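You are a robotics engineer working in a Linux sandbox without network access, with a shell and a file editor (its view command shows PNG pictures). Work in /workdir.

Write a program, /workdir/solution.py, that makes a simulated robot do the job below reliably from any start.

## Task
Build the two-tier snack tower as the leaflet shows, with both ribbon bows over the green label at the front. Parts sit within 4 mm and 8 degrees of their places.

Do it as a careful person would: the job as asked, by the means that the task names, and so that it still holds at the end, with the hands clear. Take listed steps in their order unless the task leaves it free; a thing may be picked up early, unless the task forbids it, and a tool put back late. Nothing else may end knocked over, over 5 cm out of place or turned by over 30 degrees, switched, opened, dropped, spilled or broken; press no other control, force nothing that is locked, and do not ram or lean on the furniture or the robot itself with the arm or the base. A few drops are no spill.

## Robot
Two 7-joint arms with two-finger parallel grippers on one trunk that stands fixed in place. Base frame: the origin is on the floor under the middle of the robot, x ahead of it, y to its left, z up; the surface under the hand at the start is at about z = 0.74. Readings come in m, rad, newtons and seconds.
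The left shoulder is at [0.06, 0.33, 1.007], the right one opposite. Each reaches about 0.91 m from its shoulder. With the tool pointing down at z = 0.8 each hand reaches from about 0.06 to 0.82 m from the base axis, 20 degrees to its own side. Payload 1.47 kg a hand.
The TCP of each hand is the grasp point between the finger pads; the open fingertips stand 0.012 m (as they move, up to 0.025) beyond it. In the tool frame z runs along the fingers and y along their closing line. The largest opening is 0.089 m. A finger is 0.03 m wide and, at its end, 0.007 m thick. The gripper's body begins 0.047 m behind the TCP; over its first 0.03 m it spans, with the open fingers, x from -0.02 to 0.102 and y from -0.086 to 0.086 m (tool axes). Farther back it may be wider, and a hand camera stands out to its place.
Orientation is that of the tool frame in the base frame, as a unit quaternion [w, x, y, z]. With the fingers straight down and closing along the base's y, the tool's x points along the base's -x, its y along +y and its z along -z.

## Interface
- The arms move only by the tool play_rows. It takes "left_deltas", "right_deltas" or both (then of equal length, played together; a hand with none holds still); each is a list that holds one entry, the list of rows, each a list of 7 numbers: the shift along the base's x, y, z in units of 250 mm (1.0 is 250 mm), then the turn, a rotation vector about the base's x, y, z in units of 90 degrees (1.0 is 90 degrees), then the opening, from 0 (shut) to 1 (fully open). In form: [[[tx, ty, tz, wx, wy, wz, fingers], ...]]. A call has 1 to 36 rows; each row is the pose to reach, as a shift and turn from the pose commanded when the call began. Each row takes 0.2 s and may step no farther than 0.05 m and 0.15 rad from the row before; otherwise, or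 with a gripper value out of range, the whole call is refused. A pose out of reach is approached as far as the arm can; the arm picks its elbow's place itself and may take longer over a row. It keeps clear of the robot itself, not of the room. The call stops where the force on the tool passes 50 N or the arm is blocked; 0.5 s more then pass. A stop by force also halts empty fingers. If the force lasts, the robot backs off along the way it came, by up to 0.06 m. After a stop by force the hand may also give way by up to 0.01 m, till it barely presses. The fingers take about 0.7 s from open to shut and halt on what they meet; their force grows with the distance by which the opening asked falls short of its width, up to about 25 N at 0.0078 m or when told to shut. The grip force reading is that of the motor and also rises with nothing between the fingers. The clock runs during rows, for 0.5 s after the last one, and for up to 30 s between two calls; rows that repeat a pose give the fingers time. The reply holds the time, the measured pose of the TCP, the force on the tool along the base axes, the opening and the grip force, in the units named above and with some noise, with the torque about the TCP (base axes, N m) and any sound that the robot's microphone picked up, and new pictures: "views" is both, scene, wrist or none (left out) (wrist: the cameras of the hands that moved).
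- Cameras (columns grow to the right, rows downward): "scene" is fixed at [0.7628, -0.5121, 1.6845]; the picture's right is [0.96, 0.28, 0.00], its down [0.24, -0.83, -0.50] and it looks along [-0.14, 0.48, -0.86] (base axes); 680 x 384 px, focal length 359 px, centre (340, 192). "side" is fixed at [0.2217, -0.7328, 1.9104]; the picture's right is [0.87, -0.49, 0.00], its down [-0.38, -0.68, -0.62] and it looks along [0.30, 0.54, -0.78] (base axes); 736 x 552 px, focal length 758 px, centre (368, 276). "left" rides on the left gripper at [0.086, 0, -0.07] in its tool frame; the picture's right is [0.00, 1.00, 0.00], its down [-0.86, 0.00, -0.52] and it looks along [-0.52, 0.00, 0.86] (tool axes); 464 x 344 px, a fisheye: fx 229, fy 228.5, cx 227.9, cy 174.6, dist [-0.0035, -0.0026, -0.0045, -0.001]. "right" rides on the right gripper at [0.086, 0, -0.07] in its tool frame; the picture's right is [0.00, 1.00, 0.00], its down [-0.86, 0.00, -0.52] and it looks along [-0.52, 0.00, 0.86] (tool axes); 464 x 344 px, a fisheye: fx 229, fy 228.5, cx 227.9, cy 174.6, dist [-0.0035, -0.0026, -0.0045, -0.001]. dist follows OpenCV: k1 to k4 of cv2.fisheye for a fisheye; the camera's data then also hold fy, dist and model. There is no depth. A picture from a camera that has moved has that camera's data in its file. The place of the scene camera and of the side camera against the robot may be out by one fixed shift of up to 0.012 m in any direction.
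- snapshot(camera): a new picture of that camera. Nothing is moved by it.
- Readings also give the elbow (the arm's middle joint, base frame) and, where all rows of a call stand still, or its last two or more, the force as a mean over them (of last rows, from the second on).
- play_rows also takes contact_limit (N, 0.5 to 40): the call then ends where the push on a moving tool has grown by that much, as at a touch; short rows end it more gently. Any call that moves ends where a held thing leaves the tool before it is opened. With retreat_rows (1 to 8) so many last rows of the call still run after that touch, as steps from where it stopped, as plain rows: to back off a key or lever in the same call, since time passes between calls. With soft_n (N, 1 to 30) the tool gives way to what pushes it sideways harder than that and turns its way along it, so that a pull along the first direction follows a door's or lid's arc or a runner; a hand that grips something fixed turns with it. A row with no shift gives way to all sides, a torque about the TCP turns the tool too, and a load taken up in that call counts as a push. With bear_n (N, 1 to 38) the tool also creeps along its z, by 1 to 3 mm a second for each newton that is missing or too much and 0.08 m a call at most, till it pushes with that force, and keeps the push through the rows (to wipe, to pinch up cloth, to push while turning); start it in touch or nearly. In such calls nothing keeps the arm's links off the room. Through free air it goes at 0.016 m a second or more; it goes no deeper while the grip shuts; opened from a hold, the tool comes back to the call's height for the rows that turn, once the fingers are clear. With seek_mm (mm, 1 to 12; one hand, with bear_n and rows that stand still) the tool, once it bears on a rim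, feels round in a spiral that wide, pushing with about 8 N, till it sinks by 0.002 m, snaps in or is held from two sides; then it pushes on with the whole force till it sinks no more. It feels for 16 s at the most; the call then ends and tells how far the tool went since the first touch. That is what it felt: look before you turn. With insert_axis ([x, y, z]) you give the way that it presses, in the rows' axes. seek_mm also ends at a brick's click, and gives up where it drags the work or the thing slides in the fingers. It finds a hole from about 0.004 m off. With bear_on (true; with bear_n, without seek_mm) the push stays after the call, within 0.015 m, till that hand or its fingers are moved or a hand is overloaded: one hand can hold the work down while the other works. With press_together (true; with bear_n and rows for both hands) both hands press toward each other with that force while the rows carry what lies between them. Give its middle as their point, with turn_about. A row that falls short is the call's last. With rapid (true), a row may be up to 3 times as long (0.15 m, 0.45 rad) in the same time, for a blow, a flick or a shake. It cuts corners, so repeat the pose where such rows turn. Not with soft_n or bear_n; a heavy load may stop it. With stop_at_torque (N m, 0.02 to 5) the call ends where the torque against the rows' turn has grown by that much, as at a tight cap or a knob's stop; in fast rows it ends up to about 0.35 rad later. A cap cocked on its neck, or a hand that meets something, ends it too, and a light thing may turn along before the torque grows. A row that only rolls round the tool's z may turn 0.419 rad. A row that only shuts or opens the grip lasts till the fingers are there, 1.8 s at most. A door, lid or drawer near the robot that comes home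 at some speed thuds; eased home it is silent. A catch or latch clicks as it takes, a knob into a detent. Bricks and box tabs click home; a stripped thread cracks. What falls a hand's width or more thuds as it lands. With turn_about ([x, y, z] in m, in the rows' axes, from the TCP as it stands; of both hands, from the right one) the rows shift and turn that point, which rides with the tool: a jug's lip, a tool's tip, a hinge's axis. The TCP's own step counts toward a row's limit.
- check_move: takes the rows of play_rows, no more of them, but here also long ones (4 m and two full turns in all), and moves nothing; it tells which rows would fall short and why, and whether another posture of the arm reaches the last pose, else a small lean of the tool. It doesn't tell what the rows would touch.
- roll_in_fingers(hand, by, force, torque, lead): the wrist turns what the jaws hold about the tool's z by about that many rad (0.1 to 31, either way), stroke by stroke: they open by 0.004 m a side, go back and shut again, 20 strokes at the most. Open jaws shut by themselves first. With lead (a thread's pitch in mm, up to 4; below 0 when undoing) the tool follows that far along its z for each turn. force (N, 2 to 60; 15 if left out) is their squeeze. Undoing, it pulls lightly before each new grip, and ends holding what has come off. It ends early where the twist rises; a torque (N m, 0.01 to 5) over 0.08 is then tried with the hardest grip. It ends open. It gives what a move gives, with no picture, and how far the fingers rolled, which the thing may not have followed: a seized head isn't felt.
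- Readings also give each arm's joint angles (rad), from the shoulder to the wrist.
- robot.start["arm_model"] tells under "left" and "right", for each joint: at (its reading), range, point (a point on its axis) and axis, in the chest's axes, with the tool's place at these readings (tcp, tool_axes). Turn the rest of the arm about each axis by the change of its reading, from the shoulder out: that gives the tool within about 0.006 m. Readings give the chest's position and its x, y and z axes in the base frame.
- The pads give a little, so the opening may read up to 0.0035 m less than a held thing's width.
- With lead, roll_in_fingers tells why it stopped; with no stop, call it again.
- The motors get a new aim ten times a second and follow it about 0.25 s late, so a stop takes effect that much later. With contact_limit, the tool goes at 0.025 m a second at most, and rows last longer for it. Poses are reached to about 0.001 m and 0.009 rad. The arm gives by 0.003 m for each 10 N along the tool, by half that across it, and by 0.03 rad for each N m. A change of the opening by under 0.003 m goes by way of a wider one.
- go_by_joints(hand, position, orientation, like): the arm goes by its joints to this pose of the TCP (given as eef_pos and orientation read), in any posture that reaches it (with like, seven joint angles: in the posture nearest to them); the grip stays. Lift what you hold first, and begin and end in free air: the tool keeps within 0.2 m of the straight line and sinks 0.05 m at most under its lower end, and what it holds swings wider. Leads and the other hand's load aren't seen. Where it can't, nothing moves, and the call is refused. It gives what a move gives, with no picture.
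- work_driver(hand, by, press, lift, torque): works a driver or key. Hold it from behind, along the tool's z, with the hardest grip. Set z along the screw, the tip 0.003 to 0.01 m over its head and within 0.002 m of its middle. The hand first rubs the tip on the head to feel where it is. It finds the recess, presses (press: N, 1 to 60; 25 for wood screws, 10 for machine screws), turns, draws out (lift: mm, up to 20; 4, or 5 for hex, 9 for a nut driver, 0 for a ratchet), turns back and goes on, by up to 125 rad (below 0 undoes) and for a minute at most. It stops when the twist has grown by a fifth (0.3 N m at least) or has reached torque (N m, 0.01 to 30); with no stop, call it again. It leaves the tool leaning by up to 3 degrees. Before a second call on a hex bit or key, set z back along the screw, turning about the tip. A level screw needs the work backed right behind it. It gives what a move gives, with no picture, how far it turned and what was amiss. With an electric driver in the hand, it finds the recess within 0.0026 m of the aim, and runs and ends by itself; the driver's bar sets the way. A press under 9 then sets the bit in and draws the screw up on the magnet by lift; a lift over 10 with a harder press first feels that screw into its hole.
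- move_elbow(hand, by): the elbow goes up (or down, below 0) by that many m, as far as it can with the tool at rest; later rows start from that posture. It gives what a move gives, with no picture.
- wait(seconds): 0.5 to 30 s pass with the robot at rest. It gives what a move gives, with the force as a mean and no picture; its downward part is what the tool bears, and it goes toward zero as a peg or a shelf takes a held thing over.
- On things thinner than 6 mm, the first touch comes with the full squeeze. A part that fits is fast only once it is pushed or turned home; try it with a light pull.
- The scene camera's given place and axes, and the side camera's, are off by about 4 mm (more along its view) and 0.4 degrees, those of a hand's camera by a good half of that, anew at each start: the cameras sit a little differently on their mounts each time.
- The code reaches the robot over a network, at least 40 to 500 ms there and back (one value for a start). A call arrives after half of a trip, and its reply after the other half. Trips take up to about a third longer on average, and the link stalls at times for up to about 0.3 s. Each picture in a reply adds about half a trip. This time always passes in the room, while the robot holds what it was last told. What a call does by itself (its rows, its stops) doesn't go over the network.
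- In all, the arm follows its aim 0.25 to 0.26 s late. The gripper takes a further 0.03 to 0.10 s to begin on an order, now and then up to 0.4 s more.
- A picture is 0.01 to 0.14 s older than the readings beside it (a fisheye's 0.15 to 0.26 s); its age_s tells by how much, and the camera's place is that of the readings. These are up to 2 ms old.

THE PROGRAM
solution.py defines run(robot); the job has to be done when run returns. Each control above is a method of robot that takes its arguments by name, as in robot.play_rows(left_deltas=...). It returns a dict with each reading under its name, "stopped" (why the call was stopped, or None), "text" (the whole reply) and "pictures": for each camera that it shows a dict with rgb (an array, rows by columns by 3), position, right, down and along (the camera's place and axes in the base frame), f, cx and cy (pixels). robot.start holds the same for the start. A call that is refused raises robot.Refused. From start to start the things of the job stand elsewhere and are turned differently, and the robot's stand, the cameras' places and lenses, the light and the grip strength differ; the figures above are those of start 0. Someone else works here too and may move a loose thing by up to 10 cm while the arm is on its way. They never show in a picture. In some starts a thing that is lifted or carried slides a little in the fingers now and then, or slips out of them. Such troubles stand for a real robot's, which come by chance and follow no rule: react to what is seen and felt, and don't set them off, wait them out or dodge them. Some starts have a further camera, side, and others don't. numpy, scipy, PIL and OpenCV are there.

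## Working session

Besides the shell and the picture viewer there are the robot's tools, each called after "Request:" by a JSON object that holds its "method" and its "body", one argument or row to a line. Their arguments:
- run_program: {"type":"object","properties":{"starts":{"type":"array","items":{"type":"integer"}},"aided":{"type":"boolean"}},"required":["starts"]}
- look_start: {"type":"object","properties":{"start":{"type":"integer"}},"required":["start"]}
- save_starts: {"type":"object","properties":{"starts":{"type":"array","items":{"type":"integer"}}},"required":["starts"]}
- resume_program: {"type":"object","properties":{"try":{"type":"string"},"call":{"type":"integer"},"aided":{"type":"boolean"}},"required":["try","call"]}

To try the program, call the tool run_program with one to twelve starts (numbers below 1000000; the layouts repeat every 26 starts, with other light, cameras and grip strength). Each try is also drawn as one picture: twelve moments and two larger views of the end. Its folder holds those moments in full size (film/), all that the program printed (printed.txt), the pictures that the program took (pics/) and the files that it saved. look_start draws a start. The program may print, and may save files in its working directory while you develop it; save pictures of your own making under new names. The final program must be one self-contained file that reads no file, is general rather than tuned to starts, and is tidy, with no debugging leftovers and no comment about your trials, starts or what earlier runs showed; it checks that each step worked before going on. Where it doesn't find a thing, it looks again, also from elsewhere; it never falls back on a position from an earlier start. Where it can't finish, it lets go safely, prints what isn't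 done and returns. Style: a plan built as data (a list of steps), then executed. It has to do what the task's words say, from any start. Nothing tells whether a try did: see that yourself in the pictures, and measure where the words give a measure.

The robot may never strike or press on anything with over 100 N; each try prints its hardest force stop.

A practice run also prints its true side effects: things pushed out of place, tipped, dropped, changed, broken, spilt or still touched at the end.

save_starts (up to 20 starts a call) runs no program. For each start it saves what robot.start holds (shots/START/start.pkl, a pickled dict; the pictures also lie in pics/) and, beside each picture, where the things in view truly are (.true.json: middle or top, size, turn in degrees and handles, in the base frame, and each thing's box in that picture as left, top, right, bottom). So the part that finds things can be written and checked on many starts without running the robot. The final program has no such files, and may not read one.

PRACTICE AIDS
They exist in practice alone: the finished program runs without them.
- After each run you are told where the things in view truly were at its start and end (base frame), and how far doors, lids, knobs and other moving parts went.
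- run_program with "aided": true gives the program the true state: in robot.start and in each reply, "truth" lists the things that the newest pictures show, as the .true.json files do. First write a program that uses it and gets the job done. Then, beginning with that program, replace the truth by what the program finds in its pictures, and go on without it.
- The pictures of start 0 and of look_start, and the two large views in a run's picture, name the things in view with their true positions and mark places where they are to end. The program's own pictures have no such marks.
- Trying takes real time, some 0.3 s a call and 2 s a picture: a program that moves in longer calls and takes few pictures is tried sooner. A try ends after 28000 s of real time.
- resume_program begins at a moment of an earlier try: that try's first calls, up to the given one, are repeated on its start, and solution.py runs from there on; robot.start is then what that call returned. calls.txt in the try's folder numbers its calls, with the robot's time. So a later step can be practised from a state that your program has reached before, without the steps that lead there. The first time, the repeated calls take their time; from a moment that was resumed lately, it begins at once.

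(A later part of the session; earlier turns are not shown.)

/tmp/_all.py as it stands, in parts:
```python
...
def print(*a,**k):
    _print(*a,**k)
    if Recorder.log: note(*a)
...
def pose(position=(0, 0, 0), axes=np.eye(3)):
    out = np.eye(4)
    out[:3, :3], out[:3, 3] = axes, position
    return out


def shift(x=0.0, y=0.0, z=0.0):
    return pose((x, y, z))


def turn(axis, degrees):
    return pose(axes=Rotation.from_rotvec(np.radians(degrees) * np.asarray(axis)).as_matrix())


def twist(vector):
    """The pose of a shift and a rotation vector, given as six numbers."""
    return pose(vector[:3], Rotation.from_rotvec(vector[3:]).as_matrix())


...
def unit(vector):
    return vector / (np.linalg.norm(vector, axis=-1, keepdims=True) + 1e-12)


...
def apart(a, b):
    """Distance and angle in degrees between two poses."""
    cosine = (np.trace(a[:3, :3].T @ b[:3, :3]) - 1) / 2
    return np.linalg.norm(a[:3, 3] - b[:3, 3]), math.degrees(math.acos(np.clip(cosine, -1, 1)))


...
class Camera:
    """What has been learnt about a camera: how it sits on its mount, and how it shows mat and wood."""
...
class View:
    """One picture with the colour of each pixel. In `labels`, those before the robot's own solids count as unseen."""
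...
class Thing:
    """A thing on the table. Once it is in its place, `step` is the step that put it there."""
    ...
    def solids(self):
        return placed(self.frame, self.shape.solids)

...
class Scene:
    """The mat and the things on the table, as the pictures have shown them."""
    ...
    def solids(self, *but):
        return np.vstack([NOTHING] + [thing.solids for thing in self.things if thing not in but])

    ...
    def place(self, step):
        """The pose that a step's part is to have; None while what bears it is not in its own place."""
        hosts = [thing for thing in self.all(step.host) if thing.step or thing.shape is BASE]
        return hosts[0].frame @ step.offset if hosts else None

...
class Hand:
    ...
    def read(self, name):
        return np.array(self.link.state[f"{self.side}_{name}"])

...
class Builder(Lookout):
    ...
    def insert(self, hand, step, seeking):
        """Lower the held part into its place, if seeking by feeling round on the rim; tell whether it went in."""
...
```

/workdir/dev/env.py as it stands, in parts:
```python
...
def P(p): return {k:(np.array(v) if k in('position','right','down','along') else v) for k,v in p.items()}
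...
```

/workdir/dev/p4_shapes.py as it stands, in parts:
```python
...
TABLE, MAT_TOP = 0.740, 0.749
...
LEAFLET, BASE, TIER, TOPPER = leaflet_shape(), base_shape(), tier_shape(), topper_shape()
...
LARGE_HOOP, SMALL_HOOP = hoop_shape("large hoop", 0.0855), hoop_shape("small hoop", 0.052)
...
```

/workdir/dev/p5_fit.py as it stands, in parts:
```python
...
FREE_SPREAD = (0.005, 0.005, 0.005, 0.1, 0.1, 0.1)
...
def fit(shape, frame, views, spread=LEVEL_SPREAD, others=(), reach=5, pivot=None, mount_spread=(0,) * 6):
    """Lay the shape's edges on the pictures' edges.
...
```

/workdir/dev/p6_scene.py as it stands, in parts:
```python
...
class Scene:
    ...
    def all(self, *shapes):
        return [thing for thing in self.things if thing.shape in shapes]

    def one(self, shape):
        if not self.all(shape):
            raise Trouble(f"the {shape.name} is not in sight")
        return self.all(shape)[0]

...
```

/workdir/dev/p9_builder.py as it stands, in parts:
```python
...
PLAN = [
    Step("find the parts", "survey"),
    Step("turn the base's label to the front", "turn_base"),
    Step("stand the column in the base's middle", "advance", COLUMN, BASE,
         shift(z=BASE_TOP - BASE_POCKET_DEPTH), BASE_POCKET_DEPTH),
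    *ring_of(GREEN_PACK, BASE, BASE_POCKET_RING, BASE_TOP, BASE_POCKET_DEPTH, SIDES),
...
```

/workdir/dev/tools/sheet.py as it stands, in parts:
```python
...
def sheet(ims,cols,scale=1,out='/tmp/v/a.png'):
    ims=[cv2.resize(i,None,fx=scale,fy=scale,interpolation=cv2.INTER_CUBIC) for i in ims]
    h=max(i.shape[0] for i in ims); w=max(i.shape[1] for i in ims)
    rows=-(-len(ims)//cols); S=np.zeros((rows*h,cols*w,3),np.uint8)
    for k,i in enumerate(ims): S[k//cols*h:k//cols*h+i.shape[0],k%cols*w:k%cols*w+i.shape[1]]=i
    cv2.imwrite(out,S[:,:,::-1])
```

View /workdir/runs/034_start152/film.png

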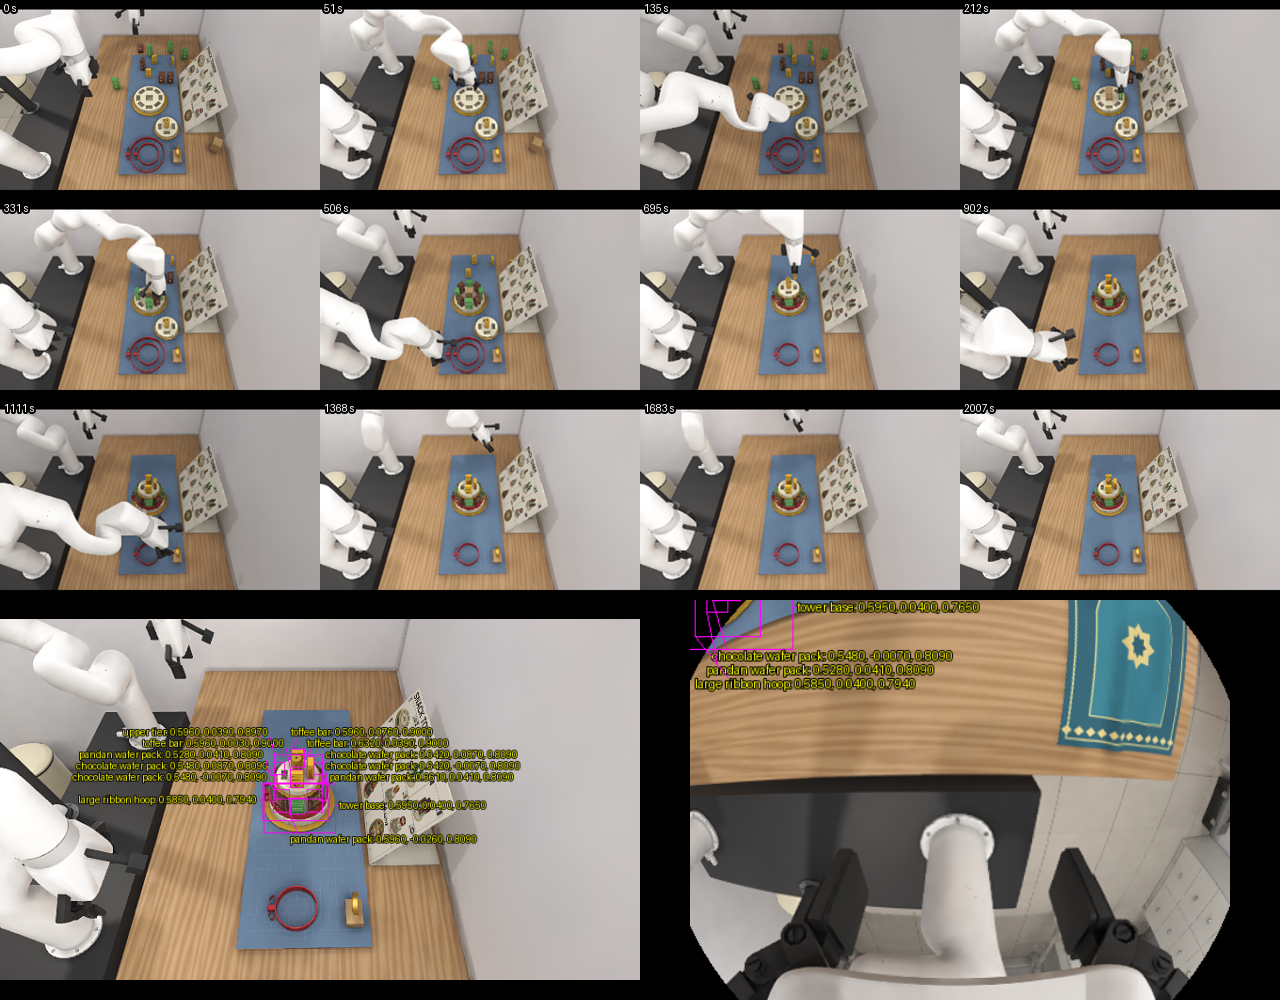

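```bash
cd /workdir; cat > /tmp/q9.py <<'E'
import sys; sys.path.insert(0,'/workdir/dev/tools')
from rec import *
def pics(d): return sorted(glob.glob(d+'/pics/*.png'),key=lambda p:int(os.path.basename(p).split('_')[0]))
def load(p):
    j=P(json.load(open(p[:-3]+'json'))); j['rgb']=np.ascontiguousarray(cv2.imread(p)[:,:,::-1]); return j
BASES={150:(.595,-.06,0),151:(.595,.04,0),153:(.58,.016,2),154:(.649,-.046,-1),155:(.595,.04,0),156:(.566,.046,7),157:(.625,.034,0),158:(.595,-.16,0),159:(.591,-.05,0),160:(.595,.04,0),161:(.52,.077,0)}
for n,(x,y,a) in BASES.items():
    cam=Camera(); ps=pics(f'/workdir/runs/034_start{n}'); side=ps[-1].split('_')[-1]
    for p in [p for p in ps if p.endswith(side)][-12:]: v=View(load(p),cam)
    V=[View(load(p),cam) for p in ps[-3:]]
    s=Scene(PLAN); s.things=[Thing(BASE,shift(x,y,MAT_TOP)@turn(Z,a))]
    for st in PLAN:
        if st.host: s.things.append(Thing(st.shape,s.place(st),st))
    t=s.one(TIER)
    for reach in (8,3): r=fit(TIER,t.frame,V,(0.0005,0.0005,0.0005,0.003,0.003,0.01),s.solids(t),reach,mount_spread=(0.003,0.003,0.005,0.005,0.005,0.005))
    out=f'{n} tier {r.support:.2f}'
    for sh in (SMALL_HOOP,TOPPER):
        th=s.one(sh); q=fit(sh,th.frame,V,FREE_SPREAD,s.solids(th)); pl=r.frame@th.step.offset
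        d,g=apart(q.frame@pose(sh.middle),pl@pose(sh.middle)); out+=f' | {sh.name} {d*1e3:.1f} mm {g:.1f} deg ({q.support:.2f})'
    print(out)
ps=pics('/workdir/runs/034_start152'); T=np.array([.6,.142,.771]); c=[]
for p in ps[len(ps)//2:]:
    j=P(json.load(open(p[:-3]+'json'))); d=T-j['position']
    if j['position'][1]>0.17 and unit(d)@j['along']>.85: c.append((np.linalg.norm(d),p))
c.sort(); seen=[]; ims=[]
for d,p in c:
    if all(abs(d-e)>.012 for e in seen): seen.append(d); ims.append(load(p)['rgb'])
sheet(ims[:3],3)
E
python3 /tmp/q9.py | cut -c1-160
```

```text
150 tier 0.87 | small hoop 1.1 mm 2.1 deg (0.59) | crescent topper 1.7 mm 3.1 deg (0.72)
151 tier 0.91 | small hoop 2.3 mm 2.4 deg (0.62) | crescent topper 0.9 mm 3.1 deg (0.83)
153 tier 0.53 | small hoop 9.6 mm 2.1 deg (0.44) | crescent topper 11.8 mm 2.0 deg (0.55)
154 tier 0.82 | small hoop 1.6 mm 2.5 deg (0.51) | crescent topper 0.9 mm 2.1 deg (0.67)
155 tier 0.90 | small hoop 0.8 mm 2.6 deg (0.58) | crescent topper 0.7 mm 2.9 deg (0.71)
156 tier 0.91 | small hoop 1.9 mm 2.1 deg (0.60) | crescent topper 0.6 mm 1.2 deg (0.84)
157 tier 0.55 | small hoop 12.7 mm 3.1 deg (0.53) | crescent topper 4.0 mm 9.3 deg (0.34)
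158 tier 0.85 | small hoop 1.9 mm 2.0 deg (0.54) | crescent topper 0.5 mm 2.1 deg (0.72)
159 tier 0.87 | small hoop 0.7 mm 4.0 deg (0.58) | crescent topper 1.2 mm 1.8 deg (0.70)
160 tier 0.60 | small hoop 6.7 mm 3.1 deg (0.49) | crescent topper 7.8 mm 1.8 deg (0.66)
161 tier 0.87 | small hoop 0.5 mm 2.4 deg (0.57) | crescent topper 0.7 mm 2.7 deg (0.79)
```

View /tmp/v/a.png

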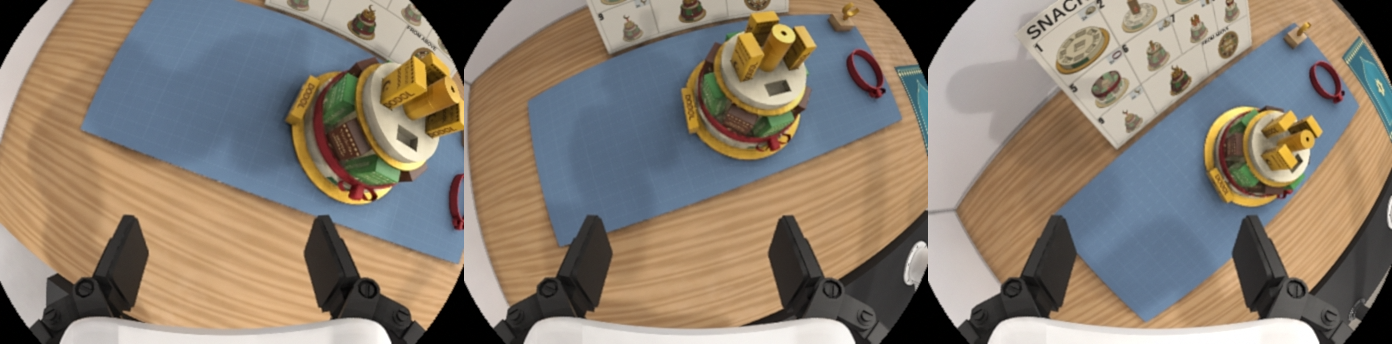

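```bash
cd /workdir; python3 - <<'E'
s=open('/tmp/q9.py').read().split("ps=pics('/workdir/runs/034_start152')")[0]
s=s.replace("""    for reach in (8,3): r=fit(TIER,t.frame,V,(0.0005,0.0005,0.0005,0.003,0.003,0.01),s.solids(t),reach,mount_spread=(0.003,0.003,0.005,0.005,0.005,0.005))
""","""    rng=np.random.default_rng(0); best=None
    for k in range(14):
        cam.mount=twist(rng.normal(size=6)*(0.002,0.002,0.003,0.003,0.003,0.003)*(k>0))
        for reach in (4,3): r=fit(TIER,t.frame,V,(0.0005,0.0005,0.0005,0.003,0.003,0.01),s.solids(t),reach,mount_spread=(0.003,0.003,0.005,0.005,0.005,0.005))
        if best is None or r.support>best[0].support: best=r,cam.mount
    r,cam.mount=best
""")
open('/tmp/q10.py','w').write(s)
E
python3 /tmp/q10.py | cut -c1-160
```

```text
150 tier 0.89 | small hoop 1.1 mm 2.2 deg (0.59) | crescent topper 1.7 mm 3.1 deg (0.71)
151 tier 0.91 | small hoop 2.4 mm 2.3 deg (0.60) | crescent topper 0.9 mm 2.9 deg (0.83)
153 tier 0.80 | small hoop 1.6 mm 2.4 deg (0.46) | crescent topper 0.9 mm 2.0 deg (0.74)
154 tier 0.83 | small hoop 1.7 mm 2.5 deg (0.53) | crescent topper 0.9 mm 2.1 deg (0.69)
155 tier 0.90 | small hoop 0.9 mm 2.7 deg (0.57) | crescent topper 0.7 mm 3.0 deg (0.72)
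156 tier 0.92 | small hoop 2.0 mm 2.1 deg (0.58) | crescent topper 0.7 mm 1.2 deg (0.83)
157 tier 0.89 | small hoop 2.0 mm 1.8 deg (0.65) | crescent topper 0.7 mm 2.9 deg (0.79)
158 tier 0.87 | small hoop 1.9 mm 1.9 deg (0.55) | crescent topper 0.5 mm 2.2 deg (0.72)
159 tier 0.88 | small hoop 0.8 mm 3.7 deg (0.58) | crescent topper 1.1 mm 1.9 deg (0.71)
160 tier 0.87 | small hoop 1.4 mm 2.3 deg (0.59) | crescent topper 0.5 mm 0.6 deg (0.78)
161 tier 0.88 | small hoop 0.4 mm 2.4 deg (0.57) | crescent topper 0.7 mm 2.8 deg (0.79)
```

```bash
cd /workdir; cmp solution.py dev/backup_final_0745.py && echo identical; wc -l solution.py; python3 -m py_compile solution.py && echo compiles; grep -nE "open\(|np\.load|pickle|imwrite|imread|truth|\.save\(" solution.py | head; ls -d */ | head -30
```

```text
identical
2343 solution.py
compiles
__pycache__/
dev/
pics/
runs/
shots/
start0/
```

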